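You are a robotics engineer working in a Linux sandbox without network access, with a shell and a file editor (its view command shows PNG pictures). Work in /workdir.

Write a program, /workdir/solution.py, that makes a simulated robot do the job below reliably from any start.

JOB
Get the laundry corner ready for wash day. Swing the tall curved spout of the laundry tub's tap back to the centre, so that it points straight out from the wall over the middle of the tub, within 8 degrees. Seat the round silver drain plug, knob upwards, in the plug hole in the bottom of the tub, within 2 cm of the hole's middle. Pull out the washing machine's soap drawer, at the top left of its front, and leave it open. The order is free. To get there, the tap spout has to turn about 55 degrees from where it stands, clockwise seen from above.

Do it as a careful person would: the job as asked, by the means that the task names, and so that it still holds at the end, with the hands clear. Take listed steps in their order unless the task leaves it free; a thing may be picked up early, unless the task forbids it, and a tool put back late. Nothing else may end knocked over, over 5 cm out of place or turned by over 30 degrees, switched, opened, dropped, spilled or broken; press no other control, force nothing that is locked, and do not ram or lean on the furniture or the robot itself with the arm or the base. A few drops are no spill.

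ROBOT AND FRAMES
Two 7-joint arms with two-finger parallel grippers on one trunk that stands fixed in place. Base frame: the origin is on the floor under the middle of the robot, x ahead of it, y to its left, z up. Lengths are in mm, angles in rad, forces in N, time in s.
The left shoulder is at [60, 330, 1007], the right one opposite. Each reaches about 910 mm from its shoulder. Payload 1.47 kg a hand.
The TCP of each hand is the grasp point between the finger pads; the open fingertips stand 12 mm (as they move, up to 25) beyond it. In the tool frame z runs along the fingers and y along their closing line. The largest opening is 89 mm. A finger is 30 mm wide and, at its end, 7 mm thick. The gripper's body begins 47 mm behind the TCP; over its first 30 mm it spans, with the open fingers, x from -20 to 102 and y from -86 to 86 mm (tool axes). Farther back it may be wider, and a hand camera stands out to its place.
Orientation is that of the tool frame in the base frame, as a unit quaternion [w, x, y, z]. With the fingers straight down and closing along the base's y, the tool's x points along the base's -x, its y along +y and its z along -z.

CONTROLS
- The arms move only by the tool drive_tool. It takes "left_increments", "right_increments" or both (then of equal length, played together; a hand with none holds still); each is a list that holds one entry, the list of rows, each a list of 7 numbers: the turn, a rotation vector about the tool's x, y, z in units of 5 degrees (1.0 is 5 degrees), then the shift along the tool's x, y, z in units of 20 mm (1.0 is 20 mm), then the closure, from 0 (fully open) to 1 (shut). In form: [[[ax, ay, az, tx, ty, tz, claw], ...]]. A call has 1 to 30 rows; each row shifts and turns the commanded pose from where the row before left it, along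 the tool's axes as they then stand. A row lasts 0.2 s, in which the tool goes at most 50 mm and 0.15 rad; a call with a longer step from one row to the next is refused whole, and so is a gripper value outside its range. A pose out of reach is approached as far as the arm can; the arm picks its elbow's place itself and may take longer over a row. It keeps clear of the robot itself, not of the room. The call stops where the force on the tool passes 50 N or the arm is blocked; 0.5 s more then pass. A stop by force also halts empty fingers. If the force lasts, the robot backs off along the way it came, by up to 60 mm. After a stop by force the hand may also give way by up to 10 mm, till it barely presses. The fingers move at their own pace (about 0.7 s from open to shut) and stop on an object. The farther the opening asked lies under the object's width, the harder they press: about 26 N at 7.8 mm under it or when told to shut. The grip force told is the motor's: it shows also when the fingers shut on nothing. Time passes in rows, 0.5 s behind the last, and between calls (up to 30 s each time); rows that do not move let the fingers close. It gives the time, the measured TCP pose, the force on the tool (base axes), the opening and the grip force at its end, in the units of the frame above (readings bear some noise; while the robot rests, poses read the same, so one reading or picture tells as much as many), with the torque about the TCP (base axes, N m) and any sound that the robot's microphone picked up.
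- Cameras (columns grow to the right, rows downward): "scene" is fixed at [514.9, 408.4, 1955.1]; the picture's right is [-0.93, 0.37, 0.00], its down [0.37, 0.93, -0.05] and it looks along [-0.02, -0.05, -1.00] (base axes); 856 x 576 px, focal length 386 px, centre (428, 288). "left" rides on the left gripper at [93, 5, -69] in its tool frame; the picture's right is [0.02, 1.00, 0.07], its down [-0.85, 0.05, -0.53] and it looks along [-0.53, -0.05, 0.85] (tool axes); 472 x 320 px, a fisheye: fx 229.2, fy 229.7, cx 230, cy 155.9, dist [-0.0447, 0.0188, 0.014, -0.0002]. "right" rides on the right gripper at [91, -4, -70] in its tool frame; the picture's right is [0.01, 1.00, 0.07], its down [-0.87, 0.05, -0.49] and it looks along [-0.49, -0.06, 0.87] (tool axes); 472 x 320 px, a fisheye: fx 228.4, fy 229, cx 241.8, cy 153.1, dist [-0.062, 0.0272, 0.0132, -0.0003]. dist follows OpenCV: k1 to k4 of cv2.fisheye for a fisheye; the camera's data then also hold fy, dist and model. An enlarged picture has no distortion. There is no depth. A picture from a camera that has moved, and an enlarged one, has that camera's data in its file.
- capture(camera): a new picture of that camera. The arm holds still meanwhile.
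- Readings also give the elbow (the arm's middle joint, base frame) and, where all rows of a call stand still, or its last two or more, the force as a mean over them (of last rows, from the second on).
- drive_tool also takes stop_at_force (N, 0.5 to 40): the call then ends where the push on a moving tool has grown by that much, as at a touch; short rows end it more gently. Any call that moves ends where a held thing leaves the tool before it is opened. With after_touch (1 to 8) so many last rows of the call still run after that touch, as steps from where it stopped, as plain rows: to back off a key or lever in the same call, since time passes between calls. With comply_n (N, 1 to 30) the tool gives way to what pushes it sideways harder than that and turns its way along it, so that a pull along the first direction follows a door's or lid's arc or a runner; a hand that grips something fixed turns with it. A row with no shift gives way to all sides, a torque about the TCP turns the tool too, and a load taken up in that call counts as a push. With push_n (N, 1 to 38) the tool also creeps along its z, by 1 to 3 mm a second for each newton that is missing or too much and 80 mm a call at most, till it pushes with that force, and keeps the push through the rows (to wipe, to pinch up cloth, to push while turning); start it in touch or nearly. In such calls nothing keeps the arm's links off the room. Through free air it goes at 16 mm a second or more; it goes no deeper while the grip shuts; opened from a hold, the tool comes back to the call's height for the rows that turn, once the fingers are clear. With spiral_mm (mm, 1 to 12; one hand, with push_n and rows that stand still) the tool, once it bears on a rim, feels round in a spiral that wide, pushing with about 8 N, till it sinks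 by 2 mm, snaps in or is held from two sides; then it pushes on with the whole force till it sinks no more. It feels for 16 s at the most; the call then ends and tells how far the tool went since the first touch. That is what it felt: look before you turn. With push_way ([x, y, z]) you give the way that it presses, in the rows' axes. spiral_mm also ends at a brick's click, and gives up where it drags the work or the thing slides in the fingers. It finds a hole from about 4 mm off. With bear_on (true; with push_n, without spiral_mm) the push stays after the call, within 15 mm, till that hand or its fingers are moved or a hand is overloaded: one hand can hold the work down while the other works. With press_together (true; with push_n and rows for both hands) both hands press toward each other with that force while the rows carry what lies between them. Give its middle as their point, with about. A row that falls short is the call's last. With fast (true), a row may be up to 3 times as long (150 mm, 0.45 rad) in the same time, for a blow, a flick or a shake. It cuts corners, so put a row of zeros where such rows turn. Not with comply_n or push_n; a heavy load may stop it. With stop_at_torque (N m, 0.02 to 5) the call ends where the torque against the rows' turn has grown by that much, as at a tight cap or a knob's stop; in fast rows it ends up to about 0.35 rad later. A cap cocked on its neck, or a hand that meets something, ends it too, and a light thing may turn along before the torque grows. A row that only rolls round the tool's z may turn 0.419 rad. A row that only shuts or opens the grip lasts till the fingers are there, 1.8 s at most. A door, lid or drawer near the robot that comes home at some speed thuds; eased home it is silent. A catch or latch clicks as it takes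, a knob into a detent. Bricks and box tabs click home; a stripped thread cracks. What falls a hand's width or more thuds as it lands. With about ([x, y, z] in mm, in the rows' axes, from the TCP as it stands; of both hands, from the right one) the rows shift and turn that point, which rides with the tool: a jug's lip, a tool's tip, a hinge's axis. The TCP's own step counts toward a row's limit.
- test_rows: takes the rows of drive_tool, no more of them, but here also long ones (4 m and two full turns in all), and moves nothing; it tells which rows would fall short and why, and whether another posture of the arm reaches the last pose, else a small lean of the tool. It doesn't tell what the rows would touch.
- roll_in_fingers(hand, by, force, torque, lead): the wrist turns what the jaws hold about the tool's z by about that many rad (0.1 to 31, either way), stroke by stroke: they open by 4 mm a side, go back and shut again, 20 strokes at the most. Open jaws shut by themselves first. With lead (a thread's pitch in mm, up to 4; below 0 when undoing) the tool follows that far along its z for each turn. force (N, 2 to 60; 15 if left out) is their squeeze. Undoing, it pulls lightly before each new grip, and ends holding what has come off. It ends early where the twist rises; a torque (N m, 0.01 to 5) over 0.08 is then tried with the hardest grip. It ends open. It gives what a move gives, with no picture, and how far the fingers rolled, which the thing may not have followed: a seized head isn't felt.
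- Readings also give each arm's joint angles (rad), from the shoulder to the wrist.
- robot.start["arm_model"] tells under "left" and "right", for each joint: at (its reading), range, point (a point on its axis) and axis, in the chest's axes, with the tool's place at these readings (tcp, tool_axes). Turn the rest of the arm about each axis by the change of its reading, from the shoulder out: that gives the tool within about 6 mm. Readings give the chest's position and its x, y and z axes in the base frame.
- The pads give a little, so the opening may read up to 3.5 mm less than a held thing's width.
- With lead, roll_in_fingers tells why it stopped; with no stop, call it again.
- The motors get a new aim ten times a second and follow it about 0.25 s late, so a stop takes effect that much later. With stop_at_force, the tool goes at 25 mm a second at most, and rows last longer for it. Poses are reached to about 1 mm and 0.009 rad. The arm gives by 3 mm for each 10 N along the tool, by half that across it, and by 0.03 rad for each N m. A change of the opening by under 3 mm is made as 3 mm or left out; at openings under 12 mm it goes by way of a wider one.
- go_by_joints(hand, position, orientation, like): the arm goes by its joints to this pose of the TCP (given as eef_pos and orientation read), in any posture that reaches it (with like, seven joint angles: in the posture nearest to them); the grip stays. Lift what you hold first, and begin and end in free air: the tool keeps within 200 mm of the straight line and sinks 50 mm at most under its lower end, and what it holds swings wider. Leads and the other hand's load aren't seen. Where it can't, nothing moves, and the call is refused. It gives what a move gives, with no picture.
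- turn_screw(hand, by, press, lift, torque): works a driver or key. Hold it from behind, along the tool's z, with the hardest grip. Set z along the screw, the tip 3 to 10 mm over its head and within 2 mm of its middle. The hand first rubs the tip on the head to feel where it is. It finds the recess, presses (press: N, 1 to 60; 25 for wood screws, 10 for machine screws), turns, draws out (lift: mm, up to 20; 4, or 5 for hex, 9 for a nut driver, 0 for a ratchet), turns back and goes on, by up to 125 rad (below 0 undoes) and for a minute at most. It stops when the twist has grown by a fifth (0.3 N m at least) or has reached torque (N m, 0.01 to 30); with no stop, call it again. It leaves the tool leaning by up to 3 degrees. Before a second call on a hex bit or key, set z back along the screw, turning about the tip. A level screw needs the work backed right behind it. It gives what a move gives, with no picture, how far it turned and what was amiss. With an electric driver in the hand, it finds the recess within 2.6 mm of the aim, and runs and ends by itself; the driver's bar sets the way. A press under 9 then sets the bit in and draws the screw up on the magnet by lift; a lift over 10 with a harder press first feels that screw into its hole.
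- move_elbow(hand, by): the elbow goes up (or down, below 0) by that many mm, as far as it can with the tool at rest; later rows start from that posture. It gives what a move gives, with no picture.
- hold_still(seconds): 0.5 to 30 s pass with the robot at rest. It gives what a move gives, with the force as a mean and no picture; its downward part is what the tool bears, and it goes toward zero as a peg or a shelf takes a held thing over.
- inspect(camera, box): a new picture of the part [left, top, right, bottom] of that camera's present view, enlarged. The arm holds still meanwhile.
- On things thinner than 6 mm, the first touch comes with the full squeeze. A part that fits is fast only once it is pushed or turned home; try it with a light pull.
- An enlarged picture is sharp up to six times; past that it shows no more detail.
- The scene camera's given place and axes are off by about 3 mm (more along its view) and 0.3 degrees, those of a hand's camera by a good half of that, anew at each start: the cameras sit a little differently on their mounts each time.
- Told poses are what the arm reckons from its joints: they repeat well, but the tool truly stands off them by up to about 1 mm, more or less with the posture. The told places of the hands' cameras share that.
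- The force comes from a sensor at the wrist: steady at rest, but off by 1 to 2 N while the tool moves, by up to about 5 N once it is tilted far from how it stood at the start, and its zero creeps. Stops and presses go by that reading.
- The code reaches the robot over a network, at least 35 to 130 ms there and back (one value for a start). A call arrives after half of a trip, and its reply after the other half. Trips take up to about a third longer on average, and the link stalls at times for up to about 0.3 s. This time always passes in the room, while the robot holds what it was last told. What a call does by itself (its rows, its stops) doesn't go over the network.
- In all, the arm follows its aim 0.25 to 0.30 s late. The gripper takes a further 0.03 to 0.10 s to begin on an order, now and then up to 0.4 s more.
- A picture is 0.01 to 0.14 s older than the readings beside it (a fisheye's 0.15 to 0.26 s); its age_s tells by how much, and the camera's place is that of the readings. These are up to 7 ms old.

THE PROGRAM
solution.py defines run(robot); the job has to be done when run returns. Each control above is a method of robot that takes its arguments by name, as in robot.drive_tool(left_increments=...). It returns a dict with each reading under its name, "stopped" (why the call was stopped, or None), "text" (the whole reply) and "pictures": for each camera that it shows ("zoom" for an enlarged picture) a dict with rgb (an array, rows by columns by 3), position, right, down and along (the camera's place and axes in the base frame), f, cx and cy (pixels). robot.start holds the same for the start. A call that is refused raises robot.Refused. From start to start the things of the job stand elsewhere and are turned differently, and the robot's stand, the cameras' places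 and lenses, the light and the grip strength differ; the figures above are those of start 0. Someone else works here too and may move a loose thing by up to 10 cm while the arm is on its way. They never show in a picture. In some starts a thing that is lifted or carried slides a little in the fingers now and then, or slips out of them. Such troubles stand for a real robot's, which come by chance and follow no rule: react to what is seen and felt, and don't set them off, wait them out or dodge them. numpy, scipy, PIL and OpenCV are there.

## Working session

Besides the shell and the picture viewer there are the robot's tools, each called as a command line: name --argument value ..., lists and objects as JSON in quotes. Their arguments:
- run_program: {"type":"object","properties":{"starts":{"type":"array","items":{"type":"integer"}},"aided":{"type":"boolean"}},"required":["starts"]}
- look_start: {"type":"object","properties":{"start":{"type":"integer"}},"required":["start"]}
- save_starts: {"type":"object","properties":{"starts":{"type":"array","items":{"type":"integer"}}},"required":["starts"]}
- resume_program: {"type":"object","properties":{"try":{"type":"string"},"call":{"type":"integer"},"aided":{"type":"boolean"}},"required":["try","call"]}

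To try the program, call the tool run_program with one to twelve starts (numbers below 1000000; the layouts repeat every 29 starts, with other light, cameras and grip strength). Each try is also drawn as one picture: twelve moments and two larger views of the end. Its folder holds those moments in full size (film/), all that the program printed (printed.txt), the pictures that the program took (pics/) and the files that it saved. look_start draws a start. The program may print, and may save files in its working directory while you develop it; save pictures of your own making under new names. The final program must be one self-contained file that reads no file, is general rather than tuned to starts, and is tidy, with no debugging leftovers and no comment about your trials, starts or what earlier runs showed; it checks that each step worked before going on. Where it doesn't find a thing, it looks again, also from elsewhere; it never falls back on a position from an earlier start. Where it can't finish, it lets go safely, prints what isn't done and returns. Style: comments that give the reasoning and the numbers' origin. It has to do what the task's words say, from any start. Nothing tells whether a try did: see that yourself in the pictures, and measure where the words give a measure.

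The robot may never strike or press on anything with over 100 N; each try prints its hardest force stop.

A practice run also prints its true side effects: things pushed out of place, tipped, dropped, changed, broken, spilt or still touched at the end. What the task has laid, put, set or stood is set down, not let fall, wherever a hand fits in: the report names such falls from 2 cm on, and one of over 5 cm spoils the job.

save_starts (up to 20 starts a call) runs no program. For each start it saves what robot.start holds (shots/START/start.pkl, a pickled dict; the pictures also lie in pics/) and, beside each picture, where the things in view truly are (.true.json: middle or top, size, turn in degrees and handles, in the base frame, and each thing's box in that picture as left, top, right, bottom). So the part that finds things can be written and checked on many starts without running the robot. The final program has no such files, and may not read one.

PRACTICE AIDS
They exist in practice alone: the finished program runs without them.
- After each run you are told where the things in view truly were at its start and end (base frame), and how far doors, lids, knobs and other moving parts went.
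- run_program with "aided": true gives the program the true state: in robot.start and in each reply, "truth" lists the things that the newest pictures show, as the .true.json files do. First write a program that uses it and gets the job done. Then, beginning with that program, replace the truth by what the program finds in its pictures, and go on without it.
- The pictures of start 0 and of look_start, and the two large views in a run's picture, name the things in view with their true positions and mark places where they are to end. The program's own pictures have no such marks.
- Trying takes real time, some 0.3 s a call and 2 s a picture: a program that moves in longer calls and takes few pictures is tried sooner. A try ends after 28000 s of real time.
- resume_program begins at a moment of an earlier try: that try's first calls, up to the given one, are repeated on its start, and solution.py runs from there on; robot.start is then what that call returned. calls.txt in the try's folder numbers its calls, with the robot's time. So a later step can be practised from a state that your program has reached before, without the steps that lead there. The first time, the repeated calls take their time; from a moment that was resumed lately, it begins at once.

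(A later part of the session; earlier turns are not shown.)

run_program --starts '[200,201,202,203,204,205,206,207,208,209,210,211]'

```text
start 200: the program ran to its end; ended at 135 s after 73 calls; force stops 0; side effects: none; picture: runs/021_start200/film.png
truly, at the start (base frame, mm): tap spout middle [611.0, 849.0, 1139.0], turned to 55.0 degrees (shut 0.0, open 60.0); plug middle [839.0, 79.0, 872.0], turned -7.0 degrees; laundry tub plug hole top [420.0, 710.0, 559.0], turned -38.0 degrees; washing machine soap drawer middle [693.0, 209.0, 778.0], slid to 31.8 (shut 0.0, open 200.0)
truly, at the end (base frame, mm): tap spout middle [541.0, 862.0, 1139.0], turned to 0.3 degrees (shut 0.0, open 60.0); plug middle [421.0, 710.0, 573.0], turned 97.0 degrees; laundry tub plug hole top [420.0, 710.0, 559.0], turned -38.0 degrees; washing machine soap drawer middle [592.0, 82.0, 778.0], slid to 195.0 (shut 0.0, open 200.0)
truly, parts that move: tap spout turns from 0 (shut) to 60 (open) degrees: 55 at the start, 0.3 to 55 on the way, 0.3 at the end; washing machine soap drawer slides from 0 (shut) to 200 (open) mm: 31.8 at the start, 31.5 to 200 on the way, 195 at the end; hot tap turns from 0 (shut) to 85 (open) degrees: 0 at the start, 0 to 0 on the way, 0 at the end; cold tap turns from 0 (shut) to 85 (open) degrees: 0 at the start, 0 to 0 on the way, 0 at the end; washing machine program dial turns from 0 (shut) to 315 (open) degrees: 0 at the start, 0 to 0 on the way, 0 at the end; washing machine power button slides from 0 (shut) to 2 (open) mm: -0 at the start, -0 to -0 on the way, -0 at the end; washing machine start button slides from 0 (shut) to 2 (open) mm: -0 at the start, -0 to -0 on the way, -0 at the end; washing machine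 door turns from 0 (shut) to 130 (open) degrees: 0 at the start, 0 to 0 on the way, 0 at the end
Done.

start 201: the program ran to its end; ended at 138 s after 70 calls; force stops 0; side effects: none; picture: runs/021_start201/film.png
truly, at the start (base frame, mm): tap spout middle [692.0, 716.0, 1136.0], turned to 55.0 degrees (shut 0.0, open 60.0); plug middle [787.0, 54.0, 870.0], turned 143.0 degrees; laundry tub plug hole top [478.0, 618.0, 556.0], turned -50.0 degrees; washing machine soap drawer middle [670.0, 93.0, 776.0], slid to 0.0 (shut 0.0, open 200.0); service area breaker middle [-142.0, 532.0, 1435.0], turned to 28.0 degrees (shut -28.0, open 28.0); fuse box cover middle [-198.0, 458.0, 1413.0], turned to -0.0 degrees (shut 0.0, open 100.0)
truly, at the end (base frame, mm): tap spout middle [625.0, 744.0, 1136.0], turned to -0.4 degrees (shut 0.0, open 60.0); plug middle [478.0, 618.0, 570.0], turned -162.0 degrees; laundry tub plug hole top [478.0, 618.0, 556.0], turned -50.0 degrees; washing machine soap drawer middle [522.0, -31.0, 776.0], slid to 193.1 (shut 0.0, open 200.0); service area breaker middle [-142.0, 532.0, 1435.0], turned to 28.0 degrees (shut -28.0, open 28.0); fuse box cover middle [-198.0, 458.0, 1413.0], turned to -0.0 degrees (shut 0.0, open 100.0)
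truly, parts that move: tap spout turns from 0 (shut) to 60 (open) degrees: 55 at the start, -0.4 to 55 on the way, -0.4 at the end; washing machine soap drawer slides from 0 (shut) to 200 (open) mm: 0 at the start, 0 to 199.2 on the way, 193.1 at the end; service area breaker turns from -28 (shut) to 28 (open) degrees: 28 at the start, 28 to 28 on the way, 28 at the end; fuse box cover turns from 0 (shut) to 100 (open) degrees: -0 at the start, -0 to -0 on the way, -0 at the end; hot tap turns from 0 (shut) to 85 (open) degrees: 0 at the start, 0 to 0 on the way, 0 at the end; cold tap turns from 0 (shut) to 85 (open) degrees: 0 at the start, 0 to 0 on the way, 0 at the end; washing machine program dial turns from 0 (shut) to 315 (open) degrees: 0 at the start, 0 to 0 on the way, 0 at the end; washing machine power button slides from 0 (shut) to 2 (open) mm: -0 at the start, -0 to -0 on the way, -0 at the end
Done.

start 202: the program ran to its end; ended at 125 s after 62 calls; force stops 0; side effects: none; picture: runs/021_start202/film.png
truly, at the start (base frame, mm): tap spout middle [602.0, 792.0, 1140.0], turned to 55.0 degrees (shut 0.0, open 60.0); plug middle [725.0, 7.0, 873.0], turned 135.0 degrees; laundry tub plug hole top [393.0, 682.0, 560.0], turned -47.0 degrees; washing machine soap drawer middle [613.0, 169.0, 779.0], slid to 0.0 (shut 0.0, open 200.0)
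truly, at the end (base frame, mm): tap spout middle [533.0, 816.0, 1140.0], turned to -0.4 degrees (shut 0.0, open 60.0); plug middle [392.0, 684.0, 573.0], turned 127.0 degrees; laundry tub plug hole top [393.0, 682.0, 560.0], turned -47.0 degrees; washing machine soap drawer middle [474.0, 37.0, 779.0], slid to 191.8 (shut 0.0, open 200.0)
truly, parts that move: tap spout turns from 0 (shut) to 60 (open) degrees: 55 at the start, -0.4 to 55 on the way, -0.4 at the end; washing machine soap drawer slides from 0 (shut) to 200 (open) mm: 0 at the start, 0 to 198.3 on the way, 191.8 at the end; cold tap turns from 0 (shut) to 85 (open) degrees: 0 at the start, 0 to 0 on the way, 0 at the end; hot tap turns from 0 (shut) to 85 (open) degrees: 0 at the start, 0 to 0 on the way, 0 at the end; washing machine program dial turns from 0 (shut) to 315 (open) degrees: 0 at the start, 0 to 0 on the way, 0 at the end; washing machine door turns from 0 (shut) to 130 (open) degrees: 0 at the start, 0 to 0 on the way, 0 at the end; washing machine power button slides from 0 (shut) to 2 (open) mm: -0 at the start, -0 to -0 on the way, -0 at the end
Done.

start 203: the program ran to its end; ended at 135 s after 71 calls; force stops 0; side effects: none; picture: runs/021_start203/film.png
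truly, at the start (base frame, mm): tap spout middle [665.0, 800.0, 1131.0], turned to 55.0 degrees (shut 0.0, open 60.0); plug middle [760.0, 350.0, 864.0], turned -149.0 degrees; laundry tub plug hole top [457.0, 690.0, 551.0], turned -46.0 degrees; washing machine soap drawer middle [654.0, 154.0, 771.0], slid to 33.9 (shut 0.0, open 200.0)
truly, at the end (base frame, mm): tap spout middle [598.0, 823.0, 1131.0], turned to 0.4 degrees (shut 0.0, open 60.0); plug middle [455.0, 690.0, 565.0], turned -155.0 degrees; laundry tub plug hole top [457.0, 690.0, 551.0], turned -46.0 degrees; washing machine soap drawer middle [542.0, 47.0, 771.0], slid to 188.8 (shut 0.0, open 200.0)
truly, parts that move: tap spout turns from 0 (shut) to 60 (open) degrees: 55 at the start, 0.4 to 55 on the way, 0.4 at the end; washing machine soap drawer slides from 0 (shut) to 200 (open) mm: 33.9 at the start, 33.9 to 195.9 on the way, 188.8 at the end; cold tap turns from 0 (shut) to 85 (open) degrees: 0 at the start, 0 to 0 on the way, 0 at the end; hot tap turns from 0 (shut) to 85 (open) degrees: 0 at the start, 0 to 0 on the way, 0 at the end; washing machine program dial turns from 0 (shut) to 315 (open) degrees: 0 at the start, 0 to 0 on the way, 0 at the end; washing machine power button slides from 0 (shut) to 2 (open) mm: -0 at the start, -0 to -0 on the way, -0 at the end; washing machine door turns from 0 (shut) to 130 (open) degrees: 0 at the start, 0 to 0 on the way, 0 at the end
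Done.

start 204: the program ran to its end; ended at 210 s after 119 calls; force stops 0; side effects: none; picture: runs/021_start204/film.png
truly, at the start (base frame, mm): tap spout middle [762.0, 696.0, 1133.0], turned to 55.0 degrees (shut 0.0, open 60.0); plug middle [828.0, -80.0, 867.0], turned 37.0 degrees; laundry tub plug hole top [546.0, 600.0, 553.0], turned -50.0 degrees; washing machine soap drawer middle [709.0, 54.0, 773.0], slid to 30.5 (shut 0.0, open 200.0)
truly, at the end (base frame, mm): tap spout middle [696.0, 723.0, 1133.0], turned to 0.8 degrees (shut 0.0, open 60.0); plug middle [550.0, 601.0, 567.0], turned 63.0 degrees; laundry tub plug hole top [546.0, 600.0, 553.0], turned -50.0 degrees; washing machine soap drawer middle [583.0, -50.0, 773.0], slid to 193.7 (shut 0.0, open 200.0)
truly, parts that move: tap spout turns from 0 (shut) to 60 (open) degrees: 55 at the start, 0.8 to 55.1 on the way, 0.8 at the end; washing machine soap drawer slides from 0 (shut) to 200 (open) mm: 30.5 at the start, 30.5 to 199.5 on the way, 193.7 at the end; cold tap turns from 0 (shut) to 85 (open) degrees: 0 at the start, 0 to 0 on the way, 0 at the end; hot tap turns from 0 (shut) to 85 (open) degrees: 0 at the start, 0 to 0 on the way, 0 at the end; washing machine program dial turns from 0 (shut) to 315 (open) degrees: 0 at the start, 0 to 0 on the way, 0 at the end; washing machine power button slides from 0 (shut) to 2 (open) mm: -0 at the start, -0 to -0 on the way, -0 at the end; washing machine start button slides from 0 (shut) to 2 (open) mm: -0 at the start, -0 to -0 on the way, -0 at the end; washing machine door turns from 0 (shut) to 130 (open) degrees: 0 at the start, 0 to 0 on the way, 0 at the end
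Done.

start 205: the program ran to its end; ended at 191 s after 106 calls; force stops 0; side effects: none; picture: runs/021_start205/film.png
truly, at the start (base frame, mm): tap spout middle [607.0, 852.0, 1124.0], turned to 55.0 degrees (shut 0.0, open 60.0); plug middle [759.0, 289.0, 858.0], turned 131.0 degrees; laundry tub plug hole top [404.0, 732.0, 544.0], turned -44.0 degrees; washing machine soap drawer middle [628.0, 206.0, 764.0], slid to 34.9 (shut 0.0, open 200.0)
truly, at the end (base frame, mm): tap spout middle [537.0, 873.0, 1124.0], turned to -0.5 degrees (shut 0.0, open 60.0); plug middle [404.0, 732.0, 558.0], turned 146.0 degrees; laundry tub plug hole top [404.0, 732.0, 544.0], turned -44.0 degrees; washing machine soap drawer middle [518.0, 91.0, 764.0], slid to 193.9 (shut 0.0, open 200.0)
truly, parts that move: tap spout turns from 0 (shut) to 60 (open) degrees: 55 at the start, -0.5 to 55 on the way, -0.5 at the end; washing machine soap drawer slides from 0 (shut) to 200 (open) mm: 34.9 at the start, 34.9 to 200 on the way, 193.9 at the end; cold tap turns from 0 (shut) to 85 (open) degrees: 0 at the start, 0 to 0 on the way, 0 at the end; hot tap turns from 0 (shut) to 85 (open) degrees: 0 at the start, 0 to 0 on the way, 0 at the end; washing machine program dial turns from 0 (shut) to 315 (open) degrees: 0 at the start, 0 to 0 on the way, 0 at the end; washing machine power button slides from 0 (shut) to 2 (open) mm: -0 at the start, -0 to -0 on the way, -0 at the end; washing machine door turns from 0 (shut) to 130 (open) degrees: 0 at the start, 0 to 0 on the way, 0 at the end
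Setback: the plug slipped out of the fingers.
Done.

start 206: the program ran to its end; ended at 132 s after 69 calls; force stops 0; side effects: none; picture: runs/021_start206/film.png
truly, at the start (base frame, mm): tap spout middle [616.0, 760.0, 1134.0], turned to 55.0 degrees (shut 0.0, open 60.0); plug middle [796.0, 47.0, 867.0], turned -25.0 degrees; laundry tub plug hole top [403.0, 659.0, 554.0], turned -49.0 degrees; washing machine soap drawer middle [602.0, 137.0, 774.0], slid to 0.0 (shut 0.0, open 200.0)
truly, at the end (base frame, mm): tap spout middle [549.0, 786.0, 1134.0], turned to 0.1 degrees (shut 0.0, open 60.0); plug middle [407.0, 660.0, 568.0], turned -5.0 degrees; laundry tub plug hole top [403.0, 659.0, 554.0], turned -49.0 degrees; washing machine soap drawer middle [456.0, 10.0, 774.0], slid to 193.9 (shut 0.0, open 200.0)
truly, parts that move: tap spout turns from 0 (shut) to 60 (open) degrees: 55 at the start, 0.1 to 55.5 on the way, 0.1 at the end; washing machine soap drawer slides from 0 (shut) to 200 (open) mm: 0 at the start, 0 to 200 on the way, 193.9 at the end; cold tap turns from 0 (shut) to 85 (open) degrees: 0 at the start, 0 to 0 on the way, 0 at the end; hot tap turns from 0 (shut) to 85 (open) degrees: 0 at the start, 0 to 0 on the way, 0 at the end; washing machine program dial turns from 0 (shut) to 315 (open) degrees: 0 at the start, 0 to 0 on the way, 0 at the end; washer water valve turns from 0 (shut) to 90 (open) degrees: 0 at the start, 0 to 0 on the way, 0 at the end; washing machine door turns from 0 (shut) to 130 (open) degrees: 0 at the start, 0 to 0 on the way, 0 at the end
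Done.

start 207: the program ran to its end; ended at 190 s after 104 calls; force stops 0; side effects: none; picture: runs/021_start207/film.png
truly, at the start (base frame, mm): tap spout middle [671.0, 762.0, 1127.0], turned to 55.0 degrees (shut 0.0, open 60.0); plug middle [842.0, -97.0, 860.0], turned 114.0 degrees; laundry tub plug hole top [457.0, 661.0, 547.0], turned -49.0 degrees; washing machine soap drawer middle [657.0, 139.0, 767.0], slid to 0.0 (shut 0.0, open 200.0)
truly, at the end (base frame, mm): tap spout middle [604.0, 788.0, 1127.0], turned to 0.4 degrees (shut 0.0, open 60.0); plug middle [461.0, 664.0, 561.0], turned 116.0 degrees; laundry tub plug hole top [457.0, 661.0, 547.0], turned -49.0 degrees; washing machine soap drawer middle [511.0, 12.0, 767.0], slid to 193.9 (shut 0.0, open 200.0)
truly, parts that move: tap spout turns from 0 (shut) to 60 (open) degrees: 55 at the start, 0.4 to 55.4 on the way, 0.4 at the end; washing machine soap drawer slides from 0 (shut) to 200 (open) mm: 0 at the start, 0 to 200 on the way, 193.9 at the end; cold tap turns from 0 (shut) to 85 (open) degrees: 0 at the start, 0 to 0 on the way, 0 at the end; hot tap turns from 0 (shut) to 85 (open) degrees: 0 at the start, 0 to 0 on the way, 0 at the end; washing machine program dial turns from 0 (shut) to 315 (open) degrees: 0 at the start, 0 to 0 on the way, 0 at the end; washing machine door turns from 0 (shut) to 130 (open) degrees: 0 at the start, 0 to 0 on the way, 0 at the end
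Done.

start 208: the program ran to its end; ended at 122 s after 64 calls; force stops 0; side effects: none; picture: runs/021_start208/film.png
truly, at the start (base frame, mm): tap spout middle [635.0, 796.0, 1132.0], turned to 55.0 degrees (shut 0.0, open 60.0); plug middle [645.0, 162.0, 866.0], turned 133.0 degrees; laundry tub plug hole top [431.0, 677.0, 552.0], turned -44.0 degrees; washing machine soap drawer middle [652.0, 151.0, 772.0], slid to 32.1 (shut 0.0, open 200.0)
truly, at the end (base frame, mm): tap spout middle [567.0, 816.0, 1132.0], turned to 0.6 degrees (shut 0.0, open 60.0); plug middle [432.0, 677.0, 566.0], turned 155.0 degrees; laundry tub plug hole top [431.0, 677.0, 552.0], turned -44.0 degrees; washing machine soap drawer middle [540.0, 35.0, 772.0], slid to 194.2 (shut 0.0, open 200.0)
truly, parts that move: tap spout turns from 0 (shut) to 60 (open) degrees: 55 at the start, 0.6 to 55.1 on the way, 0.6 at the end; washing machine soap drawer slides from 0 (shut) to 200 (open) mm: 32.1 at the start, 32.1 to 200 on the way, 194.2 at the end; hot tap turns from 0 (shut) to 85 (open) degrees: 0 at the start, 0 to 0 on the way, 0 at the end; cold tap turns from 0 (shut) to 85 (open) degrees: 0 at the start, 0 to 0 on the way, 0 at the end; washing machine program dial turns from 0 (shut) to 315 (open) degrees: 0 at the start, 0 to 0 on the way, 0 at the end; washing machine power button slides from 0 (shut) to 2 (open) mm: -0 at the start, -0 to -0 on the way, -0 at the end; washing machine door turns from 0 (shut) to 130 (open) degrees: 0 at the start, 0 to 0 on the way, 0 at the end
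Done.

start 209: the program ran to its end; ended at 147 s after 75 calls; force stops 0; side effects: none; picture: runs/021_start209/film.png
truly, at the start (base frame, mm): tap spout middle [745.0, 737.0, 1131.0], turned to 55.0 degrees (shut 0.0, open 60.0); plug middle [827.0, 91.0, 865.0], turned -6.0 degrees; laundry tub plug hole top [529.0, 641.0, 551.0], turned -50.0 degrees; washing machine soap drawer middle [695.0, 97.0, 771.0], slid to 27.7 (shut 0.0, open 200.0); fuse box cover middle [-148.0, 487.0, 1408.0], turned to -0.0 degrees (shut 0.0, open 100.0)
truly, at the end (base frame, mm): tap spout middle [678.0, 765.0, 1131.0], turned to 0.1 degrees (shut 0.0, open 60.0); plug middle [533.0, 644.0, 565.0], turned 85.0 degrees; laundry tub plug hole top [529.0, 641.0, 551.0], turned -50.0 degrees; washing machine soap drawer middle [569.0, -8.0, 771.0], slid to 191.9 (shut 0.0, open 200.0); service area breaker middle [-92.0, 560.0, 1430.0], turned to 28.0 degrees (shut -28.0, open 28.0); fuse box cover middle [-148.0, 487.0, 1408.0], turned to -0.0 degrees (shut 0.0, open 100.0)
truly, parts that move: tap spout turns from 0 (shut) to 60 (open) degrees: 55 at the start, 0 to 55.5 on the way, 0.1 at the end; washing machine soap drawer slides from 0 (shut) to 200 (open) mm: 27.7 at the start, 27.7 to 198.9 on the way, 191.9 at the end; fuse box cover turns from 0 (shut) to 100 (open) degrees: -0 at the start, -0 to -0 on the way, -0 at the end; hot tap turns from 0 (shut) to 85 (open) degrees: 0 at the start, 0 to 0 on the way, 0 at the end; cold tap turns from 0 (shut) to 85 (open) degrees: 0 at the start, 0 to 0 on the way, 0 at the end; washing machine program dial turns from 0 (shut) to 315 (open) degrees: 0 at the start, 0 to 0 on the way,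 0 at the end; washing machine power button slides from 0 (shut) to 2 (open) mm: -0 at the start, -0 to -0 on the way, -0 at the end; washing machine door turns from 0 (shut) to 130 (open) degrees: 0 at the start, 0 to 0 on the way, 0 at the end
Done.

start 210: the program ran to its end; ended at 165 s after 88 calls; force stops 0; side effects: none; picture: runs/021_start210/film.png
truly, at the start (base frame, mm): tap spout middle [644.0, 803.0, 1129.0], turned to 55.0 degrees (shut 0.0, open 60.0); plug middle [720.0, 215.0, 862.0], turned -67.0 degrees; laundry tub plug hole top [436.0, 690.0, 549.0], turned -46.0 degrees; washing machine soap drawer middle [665.0, 180.0, 768.0], slid to 0.0 (shut 0.0, open 200.0); fuse box cover middle [-226.0, 483.0, 1406.0], turned to -0.0 degrees (shut 0.0, open 100.0)
truly, at the end (base frame, mm): tap spout middle [575.0, 825.0, 1129.0], turned to -0.3 degrees (shut 0.0, open 60.0); plug middle [440.0, 693.0, 562.0], turned -10.0 degrees; laundry tub plug hole top [436.0, 690.0, 549.0], turned -46.0 degrees; washing machine soap drawer middle [527.0, 45.0, 768.0], slid to 193.1 (shut 0.0, open 200.0); fuse box cover middle [-226.0, 483.0, 1406.0], turned to -0.0 degrees (shut 0.0, open 100.0)
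truly, parts that move: tap spout turns from 0 (shut) to 60 (open) degrees: 55 at the start, -0.3 to 55.8 on the way, -0.3 at the end; washing machine soap drawer slides from 0 (shut) to 200 (open) mm: 0 at the start, 0 to 193.9 on the way, 193.1 at the end; fuse box cover turns from 0 (shut) to 100 (open) degrees: -0 at the start, -0 to -0 on the way, -0 at the end; cold tap turns from 0 (shut) to 85 (open) degrees: 0 at the start, 0 to 0 on the way, 0 at the end; hot tap turns from 0 (shut) to 85 (open) degrees: 0 at the start, 0 to 0 on the way, 0 at the end; washing machine program dial turns from 0 (shut) to 315 (open) degrees: 0 at the start, 0 to 0 on the way, 0 at the end; washing machine power button slides from 0 (shut) to 2 (open) mm: -0 at the start, -0 to -0 on the way, -0 at the end; washing machine door turns from 0 (shut) to 130 (open) degrees: 0 at the start, 0 to 0 on the way, 0 at the end
Done.

start 211: the program ran to its end; ended at 126 s after 63 calls; force stops 0; side effects: none; picture: runs/021_start211/film.png
truly, at the start (base frame, mm): tap spout middle [600.0, 829.0, 1135.0], turned to 55.0 degrees (shut 0.0, open 60.0); plug middle [772.0, 425.0, 869.0], turned 68.0 degrees; laundry tub plug hole top [402.0, 701.0, 555.0], turned -41.0 degrees; washing machine soap drawer middle [652.0, 191.0, 775.0], slid to 25.1 (shut 0.0, open 200.0); fuse box cover middle [-243.0, 444.0, 1412.0], turned to -0.0 degrees (shut 0.0, open 100.0)
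truly, at the end (base frame, mm): tap spout middle [530.0, 847.0, 1135.0], turned to -0.6 degrees (shut 0.0, open 60.0); plug middle [403.0, 704.0, 569.0], turned 67.0 degrees; laundry tub plug hole top [402.0, 701.0, 555.0], turned -41.0 degrees; washing machine soap drawer middle [540.0, 64.0, 775.0], slid to 194.2 (shut 0.0, open 200.0)
truly, parts that move: tap spout turns from 0 (shut) to 60 (open) degrees: 55 at the start, -0.6 to 55.2 on the way, -0.6 at the end; washing machine soap drawer slides from 0 (shut) to 200 (open) mm: 25.1 at the start, 25.1 to 200 on the way, 194.2 at the end; fuse box cover turns from 0 (shut) to 100 (open) degrees: -0 at the start, -0 to -0 on the way, -0 at the end; cold tap turns from 0 (shut) to 85 (open) degrees: 0 at the start, 0 to 0 on the way, 0 at the end; hot tap turns from 0 (shut) to 85 (open) degrees: 0 at the start, 0 to 0 on the way, 0 at the end; washing machine program dial turns from 0 (shut) to 315 (open) degrees: 0 at the start, 0 to 0 on the way, 0 at the end; washing machine power button slides from 0 (shut) to 2 (open) mm: -0 at the start, -0 to -0 on the way, -0 at the end; washing machine door turns from 0 (shut) to 130 (open) degrees: 0 at the start, 0 to 0 on the way, 0 at the end
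Done.
```

View /workdir/runs/021_start205/film.png

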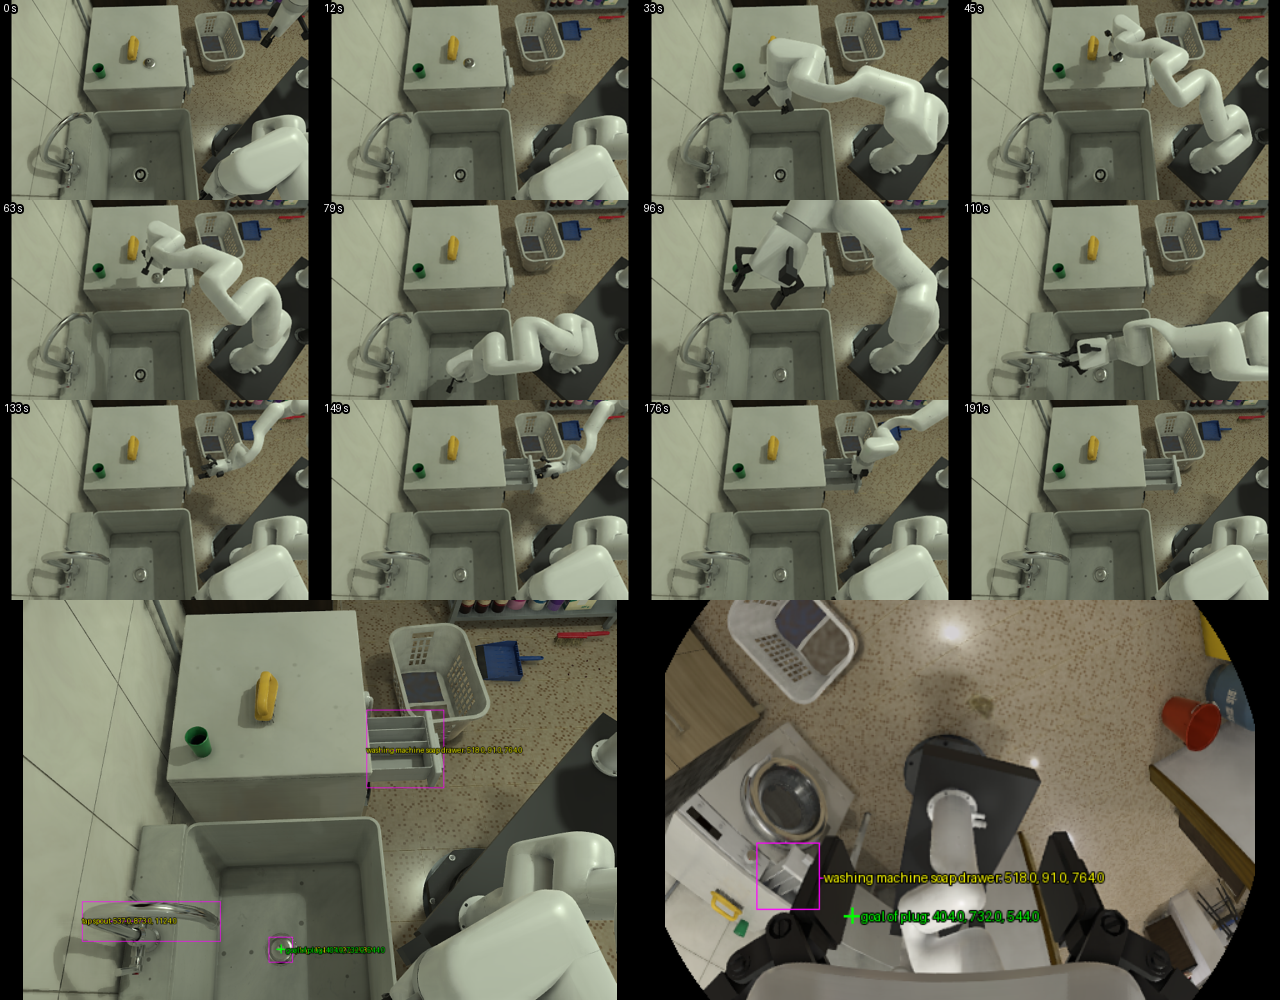

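run_program --starts '[212,213,214,215,216,217,218,219,220,221,222,223]'

```text
start 212: the program ran to its end; ended at 169 s after 95 calls; force stops 0; side effects: none; picture: runs/022_start212/film.png
truly, at the start (base frame, mm): tap spout middle [701.0, 775.0, 1132.0], turned to 55.0 degrees (shut 0.0, open 60.0); plug middle [787.0, 221.0, 865.0], turned -77.0 degrees; laundry tub plug hole top [495.0, 659.0, 552.0], turned -45.0 degrees; washing machine soap drawer middle [705.0, 129.0, 771.0], slid to 33.2 (shut 0.0, open 200.0); service area breaker middle [-116.0, 523.0, 1430.0], turned to 28.0 degrees (shut -28.0, open 28.0); fuse box cover middle [-166.0, 445.0, 1409.0], turned to -0.0 degrees (shut 0.0, open 100.0)
truly, at the end (base frame, mm): tap spout middle [631.0, 798.0, 1132.0], turned to -1.1 degrees (shut 0.0, open 60.0); plug middle [498.0, 661.0, 566.0], turned -75.0 degrees; laundry tub plug hole top [495.0, 659.0, 552.0], turned -45.0 degrees; washing machine soap drawer middle [592.0, 16.0, 771.0], slid to 193.3 (shut 0.0, open 200.0); service area breaker middle [-116.0, 523.0, 1430.0], turned to 28.0 degrees (shut -28.0, open 28.0); fuse box cover middle [-166.0, 445.0, 1409.0], turned to -0.0 degrees (shut 0.0, open 100.0)
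truly, parts that move: tap spout turns from 0 (shut) to 60 (open) degrees: 55 at the start, -1.1 to 55 on the way, -1.1 at the end; washing machine soap drawer slides from 0 (shut) to 200 (open) mm: 33.2 at the start, 33 to 200 on the way, 193.3 at the end; service area breaker turns from -28 (shut) to 28 (open) degrees: 28 at the start, 28 to 28 on the way, 28 at the end; fuse box cover turns from 0 (shut) to 100 (open) degrees: -0 at the start, -0 to -0 on the way, -0 at the end; hot tap turns from 0 (shut) to 85 (open) degrees: 0 at the start, 0 to 0 on the way, 0 at the end; cold tap turns from 0 (shut) to 85 (open) degrees: 0 at the start, 0 to 0 on the way, 0 at the end; washing machine program dial turns from 0 (shut) to 315 (open) degrees: 0 at the start, 0 to 0 on the way, 0 at the end; washing machine power button slides from 0 (shut) to 2 (open) mm: -0 at the start, -0 to -0 on the way, -0 at the end
Done.

start 213: the program ran to its end; ended at 120 s after 66 calls; force stops 0; side effects: none; picture: runs/022_start213/film.png
truly, at the start (base frame, mm): tap spout middle [543.0, 868.0, 1126.0], turned to 55.0 degrees (shut 0.0, open 60.0); plug middle [773.0, 278.0, 860.0], turned 57.0 degrees; laundry tub plug hole top [352.0, 729.0, 546.0], turned -38.0 degrees; washing machine soap drawer middle [645.0, 254.0, 766.0], slid to 0.0 (shut 0.0, open 200.0)
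truly, at the end (base frame, mm): tap spout middle [474.0, 880.0, 1126.0], turned to 1.4 degrees (shut 0.0, open 60.0); plug middle [353.0, 730.0, 560.0], turned 114.0 degrees; laundry tub plug hole top [352.0, 729.0, 546.0], turned -38.0 degrees; washing machine soap drawer middle [525.0, 101.0, 766.0], slid to 194.5 (shut 0.0, open 200.0)
truly, parts that move: tap spout turns from 0 (shut) to 60 (open) degrees: 55 at the start, 1.4 to 55.7 on the way, 1.4 at the end; washing machine soap drawer slides from 0 (shut) to 200 (open) mm: 0 at the start, 0 to 200 on the way, 194.5 at the end; cold tap turns from 0 (shut) to 85 (open) degrees: 0 at the start, 0 to 0 on the way, 0 at the end; hot tap turns from 0 (shut) to 85 (open) degrees: 0 at the start, 0 to 0 on the way, 0 at the end; washing machine program dial turns from 0 (shut) to 315 (open) degrees: 0 at the start, 0 to 0 on the way, 0 at the end; washing machine power button slides from 0 (shut) to 2 (open) mm: -0 at the start, -0 to -0 on the way, -0 at the end; washing machine door turns from 0 (shut) to 130 (open) degrees: 0 at the start, 0 to 0 on the way, 0 at the end
Done.

start 214: the program ran to its end; ended at 128 s after 69 calls; force stops 0; side effects: none; picture: runs/022_start214/film.png
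truly, at the start (base frame, mm): tap spout middle [615.0, 836.0, 1120.0], turned to 55.0 degrees (shut 0.0, open 60.0); plug middle [650.0, 284.0, 854.0], turned 156.0 degrees; laundry tub plug hole top [419.0, 704.0, 540.0], turned -40.0 degrees; washing machine soap drawer middle [695.0, 218.0, 760.0], slid to 0.0 (shut 0.0, open 200.0)
truly, at the end (base frame, mm): tap spout middle [545.0, 852.0, 1120.0], turned to -0.1 degrees (shut 0.0, open 60.0); plug middle [420.0, 704.0, 554.0], turned 167.0 degrees; laundry tub plug hole top [419.0, 704.0, 540.0], turned -40.0 degrees; washing machine soap drawer middle [569.0, 70.0, 760.0], slid to 194.3 (shut 0.0, open 200.0)
truly, parts that move: tap spout turns from 0 (shut) to 60 (open) degrees: 55 at the start, -0.1 to 55 on the way, -0.1 at the end; washing machine soap drawer slides from 0 (shut) to 200 (open) mm: 0 at the start, 0 to 200 on the way, 194.3 at the end; hot tap turns from 0 (shut) to 85 (open) degrees: 0 at the start, 0 to 0 on the way, 0 at the end; cold tap turns from 0 (shut) to 85 (open) degrees: 0 at the start, 0 to 0 on the way, 0 at the end; washing machine program dial turns from 0 (shut) to 315 (open) degrees: 0 at the start, 0 to 0 on the way, 0 at the end; washing machine door turns from 0 (shut) to 130 (open) degrees: 0 at the start, 0 to 0 on the way, 0 at the end
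Done.

start 215: the program ran to its end; ended at 189 s after 99 calls; force stops 0; side effects: none; picture: runs/022_start215/film.png
truly, at the start (base frame, mm): tap spout middle [994.0, 343.0, 1140.0], turned to 55.0 degrees (shut 0.0, open 60.0); plug middle [690.0, -474.0, 873.0], turned -91.0 degrees; laundry tub plug hole top [762.0, 383.0, 560.0], turned -84.0 degrees; washing machine soap drawer middle [590.0, -162.0, 779.0], slid to 35.3 (shut 0.0, open 200.0)
truly, at the end (base frame, mm): tap spout middle [955.0, 402.0, 1140.0], turned to 0.6 degrees (shut 0.0, open 60.0); plug middle [761.0, 382.0, 573.0], turned -77.0 degrees; laundry tub plug hole top [762.0, 383.0, 560.0], turned -84.0 degrees; washing machine soap drawer middle [432.0, -179.0, 779.0], slid to 194.4 (shut 0.0, open 200.0)
truly, parts that move: tap spout turns from 0 (shut) to 60 (open) degrees: 55 at the start, 0.6 to 55 on the way, 0.6 at the end; washing machine soap drawer slides from 0 (shut) to 200 (open) mm: 35.3 at the start, 35.3 to 200 on the way, 194.4 at the end; hot tap turns from 0 (shut) to 85 (open) degrees: 0 at the start, 0 to 0 on the way, 0 at the end; cold tap turns from 0 (shut) to 85 (open) degrees: 0 at the start, 0 to 0 on the way, 0 at the end; washing machine program dial turns from 0 (shut) to 315 (open) degrees: 0 at the start, 0 to 0 on the way, 0 at the end; washer water valve turns from 0 (shut) to 90 (open) degrees: 0 at the start, 0 to 0 on the way, 0 at the end; washing machine door turns from 0 (shut) to 130 (open) degrees: 0 at the start, 0 to 0 on the way, 0 at the end
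Setback: the plug slipped out of the fingers.
Done.

start 216: the program ran to its end; ended at 131 s after 69 calls; force stops 0; side effects: none; picture: runs/022_start216/film.png
truly, at the start (base frame, mm): tap spout middle [621.0, 799.0, 1135.0], turned to 55.0 degrees (shut 0.0, open 60.0); plug middle [720.0, 191.0, 869.0], turned 17.0 degrees; laundry tub plug hole top [415.0, 683.0, 555.0], turned -45.0 degrees; washing machine soap drawer middle [630.0, 154.0, 775.0], slid to 32.0 (shut 0.0, open 200.0)
truly, at the end (base frame, mm): tap spout middle [551.0, 821.0, 1135.0], turned to -0.7 degrees (shut 0.0, open 60.0); plug middle [415.0, 684.0, 569.0], turned 34.0 degrees; laundry tub plug hole top [415.0, 683.0, 555.0], turned -45.0 degrees; washing machine soap drawer middle [516.0, 39.0, 775.0], slid to 193.9 (shut 0.0, open 200.0)
truly, parts that move: tap spout turns from 0 (shut) to 60 (open) degrees: 55 at the start, -0.7 to 55 on the way, -0.7 at the end; washing machine soap drawer slides from 0 (shut) to 200 (open) mm: 32 at the start, 32 to 199.9 on the way, 193.9 at the end; hot tap turns from 0 (shut) to 85 (open) degrees: 0 at the start, 0 to 0 on the way, 0 at the end; cold tap turns from 0 (shut) to 85 (open) degrees: 0 at the start, 0 to 0 on the way, 0 at the end; washing machine program dial turns from 0 (shut) to 315 (open) degrees: 0 at the start, 0 to 0 on the way, 0 at the end; washing machine power button slides from 0 (shut) to 2 (open) mm: -0 at the start, -0 to -0 on the way, -0 at the end; washing machine door turns from 0 (shut) to 130 (open) degrees: 0 at the start, 0 to 0 on the way, 0 at the end
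Done.

start 217: the program ran to its end; ended at 133 s after 67 calls; force stops 0; side effects: none; picture: runs/022_start217/film.png
truly, at the start (base frame, mm): tap spout middle [585.0, 837.0, 1127.0], turned to 55.0 degrees (shut 0.0, open 60.0); plug middle [798.0, 216.0, 860.0], turned -127.0 degrees; laundry tub plug hole top [387.0, 708.0, 547.0], turned -41.0 degrees; washing machine soap drawer middle [655.0, 219.0, 767.0], slid to 0.0 (shut 0.0, open 200.0)
truly, at the end (base frame, mm): tap spout middle [515.0, 854.0, 1127.0], turned to 0.2 degrees (shut 0.0, open 60.0); plug middle [389.0, 708.0, 561.0], turned -144.0 degrees; laundry tub plug hole top [387.0, 708.0, 547.0], turned -41.0 degrees; washing machine soap drawer middle [527.0, 72.0, 767.0], slid to 195.3 (shut 0.0, open 200.0)
truly, parts that move: tap spout turns from 0 (shut) to 60 (open) degrees: 55 at the start, 0.2 to 55 on the way, 0.2 at the end; washing machine soap drawer slides from 0 (shut) to 200 (open) mm: 0 at the start, 0 to 200 on the way, 195.3 at the end; cold tap turns from 0 (shut) to 85 (open) degrees: 0 at the start, 0 to 0 on the way, 0 at the end; hot tap turns from 0 (shut) to 85 (open) degrees: 0 at the start, 0 to 0 on the way, 0 at the end; washing machine program dial turns from 0 (shut) to 315 (open) degrees: 0 at the start, 0 to 0 on the way, 0 at the end; washing machine power button slides from 0 (shut) to 2 (open) mm: -0 at the start, -0 to -0 on the way, -0 at the end; washing machine start button slides from 0 (shut) to 2 (open) mm: -0 at the start, -0 to -0 on the way, -0 at the end; washing machine door turns from 0 (shut) to 130 (open) degrees: 0 at the start, 0 to 0 on the way, 0 at the end
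Done.

start 218: the program ran to its end; ended at 204 s after 119 calls; force stops 0; side effects: none; picture: runs/022_start218/film.png
truly, at the start (base frame, mm): tap spout middle [724.0, 747.0, 1129.0], turned to 55.0 degrees (shut 0.0, open 60.0); plug middle [752.0, 65.0, 863.0], turned -155.0 degrees; laundry tub plug hole top [507.0, 654.0, 549.0], turned -51.0 degrees; washing machine soap drawer middle [687.0, 126.0, 769.0], slid to 0.0 (shut 0.0, open 200.0); service area breaker middle [-115.0, 582.0, 1428.0], turned to 28.0 degrees (shut -28.0, open 28.0); fuse box cover middle [-172.0, 510.0, 1406.0], turned to -0.0 degrees (shut 0.0, open 100.0)
truly, at the end (base frame, mm): tap spout middle [657.0, 777.0, 1129.0], turned to -0.3 degrees (shut 0.0, open 60.0); plug middle [508.0, 657.0, 563.0], turned 156.0 degrees; laundry tub plug hole top [507.0, 654.0, 549.0], turned -51.0 degrees; washing machine soap drawer middle [536.0, 4.0, 769.0], slid to 194.0 (shut 0.0, open 200.0); service area breaker middle [-115.0, 582.0, 1428.0], turned to 28.0 degrees (shut -28.0, open 28.0); fuse box cover middle [-172.0, 510.0, 1406.0], turned to -0.0 degrees (shut 0.0, open 100.0)
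truly, parts that move: tap spout turns from 0 (shut) to 60 (open) degrees: 55 at the start, -0.3 to 55 on the way, -0.3 at the end; washing machine soap drawer slides from 0 (shut) to 200 (open) mm: 0 at the start, 0 to 200 on the way, 194 at the end; service area breaker turns from -28 (shut) to 28 (open) degrees: 28 at the start, 28 to 28 on the way, 28 at the end; fuse box cover turns from 0 (shut) to 100 (open) degrees: -0 at the start, -0 to -0 on the way, -0 at the end; cold tap turns from 0 (shut) to 85 (open) degrees: 0 at the start, 0 to 0 on the way, 0 at the end; hot tap turns from 0 (shut) to 85 (open) degrees: 0 at the start, 0 to 0 on the way, 0 at the end; washing machine program dial turns from 0 (shut) to 315 (open) degrees: 0 at the start, 0 to 0 on the way, 0 at the end; washing machine power button slides from 0 (shut) to 2 (open) mm: -0 at the start, -0 to -0 on the way, -0 at the end
Setback: the plug slipped out of the fingers.
Setback: the plug slipped out of the fingers.
Done.

start 219: the program ran to its end; ended at 135 s after 69 calls; force stops 0; side effects: none; picture: runs/022_start219/film.png
truly, at the start (base frame, mm): tap spout middle [598.0, 857.0, 1129.0], turned to 55.0 degrees (shut 0.0, open 60.0); plug middle [687.0, 315.0, 863.0], turned 142.0 degrees; laundry tub plug hole top [388.0, 748.0, 549.0], turned -47.0 degrees; washing machine soap drawer middle [583.0, 212.0, 769.0], slid to 33.2 (shut 0.0, open 200.0)
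truly, at the end (base frame, mm): tap spout middle [530.0, 881.0, 1129.0], turned to 0.2 degrees (shut 0.0, open 60.0); plug middle [388.0, 747.0, 563.0], turned -165.0 degrees; laundry tub plug hole top [388.0, 748.0, 549.0], turned -47.0 degrees; washing machine soap drawer middle [474.0, 109.0, 769.0], slid to 182.6 (shut 0.0, open 200.0)
truly, parts that move: tap spout turns from 0 (shut) to 60 (open) degrees: 55 at the start, 0.2 to 55 on the way, 0.2 at the end; washing machine soap drawer slides from 0 (shut) to 200 (open) mm: 33.2 at the start, 32.9 to 189.5 on the way, 182.6 at the end; cold tap turns from 0 (shut) to 85 (open) degrees: 0 at the start, 0 to 0 on the way, 0 at the end; hot tap turns from 0 (shut) to 85 (open) degrees: 0 at the start, 0 to 0 on the way, 0 at the end; washing machine program dial turns from 0 (shut) to 315 (open) degrees: 0 at the start, 0 to 0 on the way, 0 at the end; washing machine power button slides from 0 (shut) to 2 (open) mm: -0 at the start, -0 to -0 on the way, -0 at the end; washing machine door turns from 0 (shut) to 130 (open) degrees: 0 at the start, 0 to 0 on the way, 0 at the end
Done.

start 220: the program ran to its end; ended at 198 s after 107 calls; force stops 0; side effects: none; picture: runs/022_start220/film.png
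truly, at the start (base frame, mm): tap spout middle [675.0, 791.0, 1132.0], turned to 55.0 degrees (shut 0.0, open 60.0); plug middle [847.0, 65.0, 866.0], turned 31.0 degrees; laundry tub plug hole top [457.0, 701.0, 552.0], turned -52.0 degrees; washing machine soap drawer middle [602.0, 148.0, 772.0], slid to 35.5 (shut 0.0, open 200.0)
truly, at the end (base frame, mm): tap spout middle [610.0, 821.0, 1132.0], turned to 0.2 degrees (shut 0.0, open 60.0); plug middle [458.0, 701.0, 566.0], turned 33.0 degrees; laundry tub plug hole top [457.0, 701.0, 552.0], turned -52.0 degrees; washing machine soap drawer middle [476.0, 50.0, 772.0], slid to 194.4 (shut 0.0, open 200.0)
truly, parts that move: tap spout turns from 0 (shut) to 60 (open) degrees: 55 at the start, 0.2 to 55.2 on the way, 0.2 at the end; washing machine soap drawer slides from 0 (shut) to 200 (open) mm: 35.5 at the start, 35.5 to 199.5 on the way, 194.4 at the end; cold tap turns from 0 (shut) to 85 (open) degrees: 0 at the start, 0 to 0 on the way, 0 at the end; hot tap turns from 0 (shut) to 85 (open) degrees: 0 at the start, 0 to 0 on the way, 0 at the end; washing machine program dial turns from 0 (shut) to 315 (open) degrees: 0 at the start, 0 to 0 on the way, 0 at the end; washing machine power button slides from 0 (shut) to 2 (open) mm: -0 at the start, -0 to -0 on the way, -0 at the end; washing machine start button slides from 0 (shut) to 2 (open) mm: -0 at the start, -0 to -0 on the way, -0 at the end; washing machine door turns from 0 (shut) to 130 (open) degrees: 0 at the start, 0 to 0 on the way, 0 at the end
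Done.

start 221: the program ran to its end; ended at 171 s after 87 calls; force stops 0; side effects: none; picture: runs/022_start221/film.png
truly, at the start (base frame, mm): tap spout middle [525.0, 921.0, 1129.0], turned to 55.0 degrees (shut 0.0, open 60.0); plug middle [733.0, 217.0, 862.0], turned 4.0 degrees; laundry tub plug hole top [325.0, 795.0, 549.0], turned -42.0 degrees; washing machine soap drawer middle [561.0, 272.0, 769.0], slid to 39.3 (shut 0.0, open 200.0)
truly, at the end (base frame, mm): tap spout middle [455.0, 940.0, 1129.0], turned to -0.8 degrees (shut 0.0, open 60.0); plug middle [326.0, 795.0, 563.0], turned -11.0 degrees; laundry tub plug hole top [325.0, 795.0, 549.0], turned -42.0 degrees; washing machine soap drawer middle [458.0, 158.0, 769.0], slid to 192.6 (shut 0.0, open 200.0)
truly, parts that move: tap spout turns from 0 (shut) to 60 (open) degrees: 55 at the start, -0.8 to 55 on the way, -0.8 at the end; washing machine soap drawer slides from 0 (shut) to 200 (open) mm: 39.3 at the start, 39.3 to 199.1 on the way, 192.6 at the end; cold tap turns from 0 (shut) to 85 (open) degrees: 0 at the start, 0 to 0 on the way, 0 at the end; hot tap turns from 0 (shut) to 85 (open) degrees: 0 at the start, 0 to 0 on the way, 0 at the end; washing machine program dial turns from 0 (shut) to 315 (open) degrees: 0 at the start, 0 to 0 on the way, 0 at the end; washing machine power button slides from 0 (shut) to 2 (open) mm: -0 at the start, -0 to -0 on the way, -0 at the end; washing machine door turns from 0 (shut) to 130 (open) degrees: 0 at the start, 0 to 0 on the way, 0 at the end
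Done.

start 222: the program ran to its end; ended at 131 s after 69 calls; force stops 0; side effects: none; picture: runs/022_start222/film.png
truly, at the start (base frame, mm): tap spout middle [693.0, 731.0, 1125.0], turned to 55.0 degrees (shut 0.0, open 60.0); plug middle [582.0, 141.0, 858.0], turned -157.0 degrees; laundry tub plug hole top [477.0, 635.0, 545.0], turned -50.0 degrees; washing machine soap drawer middle [637.0, 87.0, 764.0], slid to 33.6 (shut 0.0, open 200.0)
truly, at the end (base frame, mm): tap spout middle [627.0, 758.0, 1125.0], turned to 0.6 degrees (shut 0.0, open 60.0); plug middle [480.0, 636.0, 558.0], turned -138.0 degrees; laundry tub plug hole top [477.0, 635.0, 545.0], turned -50.0 degrees; washing machine soap drawer middle [523.0, -7.0, 764.0], slid to 182.4 (shut 0.0, open 200.0)
truly, parts that move: tap spout turns from 0 (shut) to 60 (open) degrees: 55 at the start, 0.6 to 55.8 on the way, 0.6 at the end; washing machine soap drawer slides from 0 (shut) to 200 (open) mm: 33.6 at the start, 33.6 to 188.2 on the way, 182.4 at the end; hot tap turns from 0 (shut) to 85 (open) degrees: 0 at the start, 0 to 0 on the way, 0 at the end; cold tap turns from 0 (shut) to 85 (open) degrees: 0 at the start, 0 to 0 on the way, 0 at the end; washing machine program dial turns from 0 (shut) to 315 (open) degrees: 0 at the start, 0 to 0 on the way, 0 at the end; washing machine door turns from 0 (shut) to 130 (open) degrees: 0 at the start, 0 to 0 on the way, 0 at the end; washing machine power button slides from 0 (shut) to 2 (open) mm: -0 at the start, -0 to -0 on the way, -0 at the end
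Done.

start 223: the program ran to its end; ended at 138 s after 75 calls; force stops 0; side effects: none; picture: runs/022_start223/film.png
truly, at the start (base frame, mm): tap spout middle [573.0, 850.0, 1136.0], turned to 55.0 degrees (shut 0.0, open 60.0); plug middle [602.0, 226.0, 869.0], turned -138.0 degrees; laundry tub plug hole top [378.0, 717.0, 556.0], turned -40.0 degrees; washing machine soap drawer middle [634.0, 206.0, 775.0], slid to 35.2 (shut 0.0, open 200.0)
truly, at the end (base frame, mm): tap spout middle [502.0, 866.0, 1136.0], turned to -0.4 degrees (shut 0.0, open 60.0); plug middle [378.0, 721.0, 569.0], turned -156.0 degrees; laundry tub plug hole top [378.0, 717.0, 556.0], turned -40.0 degrees; washing machine soap drawer middle [531.0, 83.0, 775.0], slid to 195.7 (shut 0.0, open 200.0)
truly, parts that move: tap spout turns from 0 (shut) to 60 (open) degrees: 55 at the start, -0.4 to 55 on the way, -0.4 at the end; washing machine soap drawer slides from 0 (shut) to 200 (open) mm: 35.2 at the start, 34.7 to 200 on the way, 195.7 at the end; cold tap turns from 0 (shut) to 85 (open) degrees: 0 at the start, 0 to 0 on the way, 0 at the end; hot tap turns from 0 (shut) to 85 (open) degrees: 0 at the start, 0 to 0 on the way, 0 at the end; washing machine program dial turns from 0 (shut) to 315 (open) degrees: 0 at the start, 0 to 0 on the way, 0 at the end; washing machine power button slides from 0 (shut) to 2 (open) mm: -0 at the start, -0 to -0 on the way, -0 at the end; washing machine start button slides from 0 (shut) to 2 (open) mm: -0 at the start, -0 to -0 on the way, -0 at the end; washing machine door turns from 0 (shut) to 130 (open) degrees: 0 at the start, 0 to 0 on the way, 0 at the end
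Done.
```

```bash
cd /workdir && ls runs/022_start218 runs/022_start218/pics; cut -c1-230 runs/022_start218/calls.txt | sed -n 8,75p; echo; cut -c1-260 runs/022_start219/calls.txt | tail -22;  echo; cut -c1-260 runs/022_start222/calls.txt | tail -22
```

```text
runs/022_start218:
calls.txt
film
film.png
pics
printed.txt
solution.py

runs/022_start218/pics:
000_left.json
000_left.png
000_right.json
000_right.png
000_scene.json
000_scene.png
010_zoom.json
010_zoom.png
012_zoom.json
012_zoom.png
015_zoom.json
015_zoom.png
019_zoom.json
019_zoom.png
021_zoom.json
021_zoom.png
029_zoom.json
029_zoom.png
032_zoom.json
032_zoom.png
035_zoom.json
035_zoom.png
051_zoom.json
051_zoom.png
055_zoom.json
055_zoom.png
057_zoom.json
057_zoom.png
072_zoom.json
072_zoom.png
076_zoom.json
076_zoom.png
078_zoom.json
078_zoom.png
093_zoom.json
093_zoom.png
097_zoom.json
097_zoom.png
115_zoom.json
115_zoom.png
119_zoom.json
119_zoom.png
140_zoom.json
140_zoom.png
145_zoom.json
145_zoom.png
146_zoom.json
146_zoom.png
147_zoom.json
147_zoom.png
8 12.8 s inspect
9 15.6 s go_by_joints
10 15.7 s inspect
11 17.9 s go_by_joints
12 18.0 s inspect
13 21.7 s go_by_joints
14 23.1 s go_by_joints
15 23.2 s inspect
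16 25.3 s drive_tool
17 25.4 s inspect
18 27.0 s drive_tool
19 28.3 s drive_tool
20 29.9 s drive_tool
21 31.4 s go_by_joints
22 33.6 s go_by_joints
23 33.6 s inspect
24 36.6 s go_by_joints
25 38.2 s go_by_joints
26 38.3 s inspect
27 39.8 s drive_tool
28 39.8 s inspect
29 41.6 s drive_tool
30 45.1 s drive_tool
31 45.9 s drive_tool
32 47.5 s drive_tool
33 48.9 s drive_tool
34 50.6 s drive_tool
35 51.4 s drive_tool
36 53.0 s drive_tool
37 55.6 s drive_tool
38 57.1 s drive_tool
39 58.8 s go_by_joints
40 60.4 s go_by_joints
41 60.4 s inspect
42 64.2 s go_by_joints
43 65.6 s go_by_joints
44 65.6 s inspect
45 67.2 s drive_tool
46 67.2 s inspect
47 68.8 s drive_tool
48 72.2 s drive_tool
49 73.0 s drive_tool
50 74.4 s drive_tool
51 75.9 s drive_tool
52 76.7 s drive_tool
53 78.3 s drive_tool
54 80.8 s drive_tool
55 82.4 s drive_tool
56 84.6 s go_by_joints
57 86.0 s go_by_joints
58 86.1 s inspect
59 89.8 s go_by_joints
60 91.1 s go_by_joints
61 91.2 s inspect
62 93.4 s drive_tool
63 93.4 s inspect
64 94.4 s drive_tool
65 97.8 s drive_tool
66 98.5 s drive_tool
67 99.9 s drive_tool
68 101.3 s drive_tool
69 105.6 s drive_tool
70 106.4 s drive_tool
71 109.5 s drive_tool
72 111.1 s drive_tool
73 112.6 s drive_tool
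74 114.2 s drive_tool
75 114.2 s inspect

48 97.9 s go_by_joints
49 99.8 s go_by_joints
50 101.7 s go_by_joints
51 103.2 s drive_tool
52 107.8 s drive_tool
53 109.4 s drive_tool
54 113.0 s drive_tool
55 115.7 s drive_tool
56 116.5 s drive_tool
57 118.0 s drive_tool
58 119.0 s drive_tool
59 120.6 s drive_tool
60 122.9 s go_by_joints
61 124.6 s go_by_joints
62 126.1 s go_by_joints
63 126.2 s inspect
64 128.7 s go_by_joints
65 131.0 s go_by_joints
66 134.1 s go_by_joints
67 134.1 s inspect
68 134.3 s inspect
69 134.6 s inspect

48 95.4 s go_by_joints
49 97.3 s go_by_joints
50 99.1 s go_by_joints
51 100.4 s go_by_joints
52 101.7 s go_by_joints
53 103.3 s drive_tool
54 108.0 s drive_tool
55 109.7 s drive_tool
56 113.3 s drive_tool
57 116.0 s drive_tool
58 116.8 s drive_tool
59 118.5 s drive_tool
60 119.7 s drive_tool
61 121.4 s drive_tool
62 123.3 s go_by_joints
63 125.4 s go_by_joints
64 125.5 s inspect
65 127.7 s go_by_joints
66 130.6 s go_by_joints
67 130.7 s inspect
68 131.0 s inspect
69 131.3 s inspect
```

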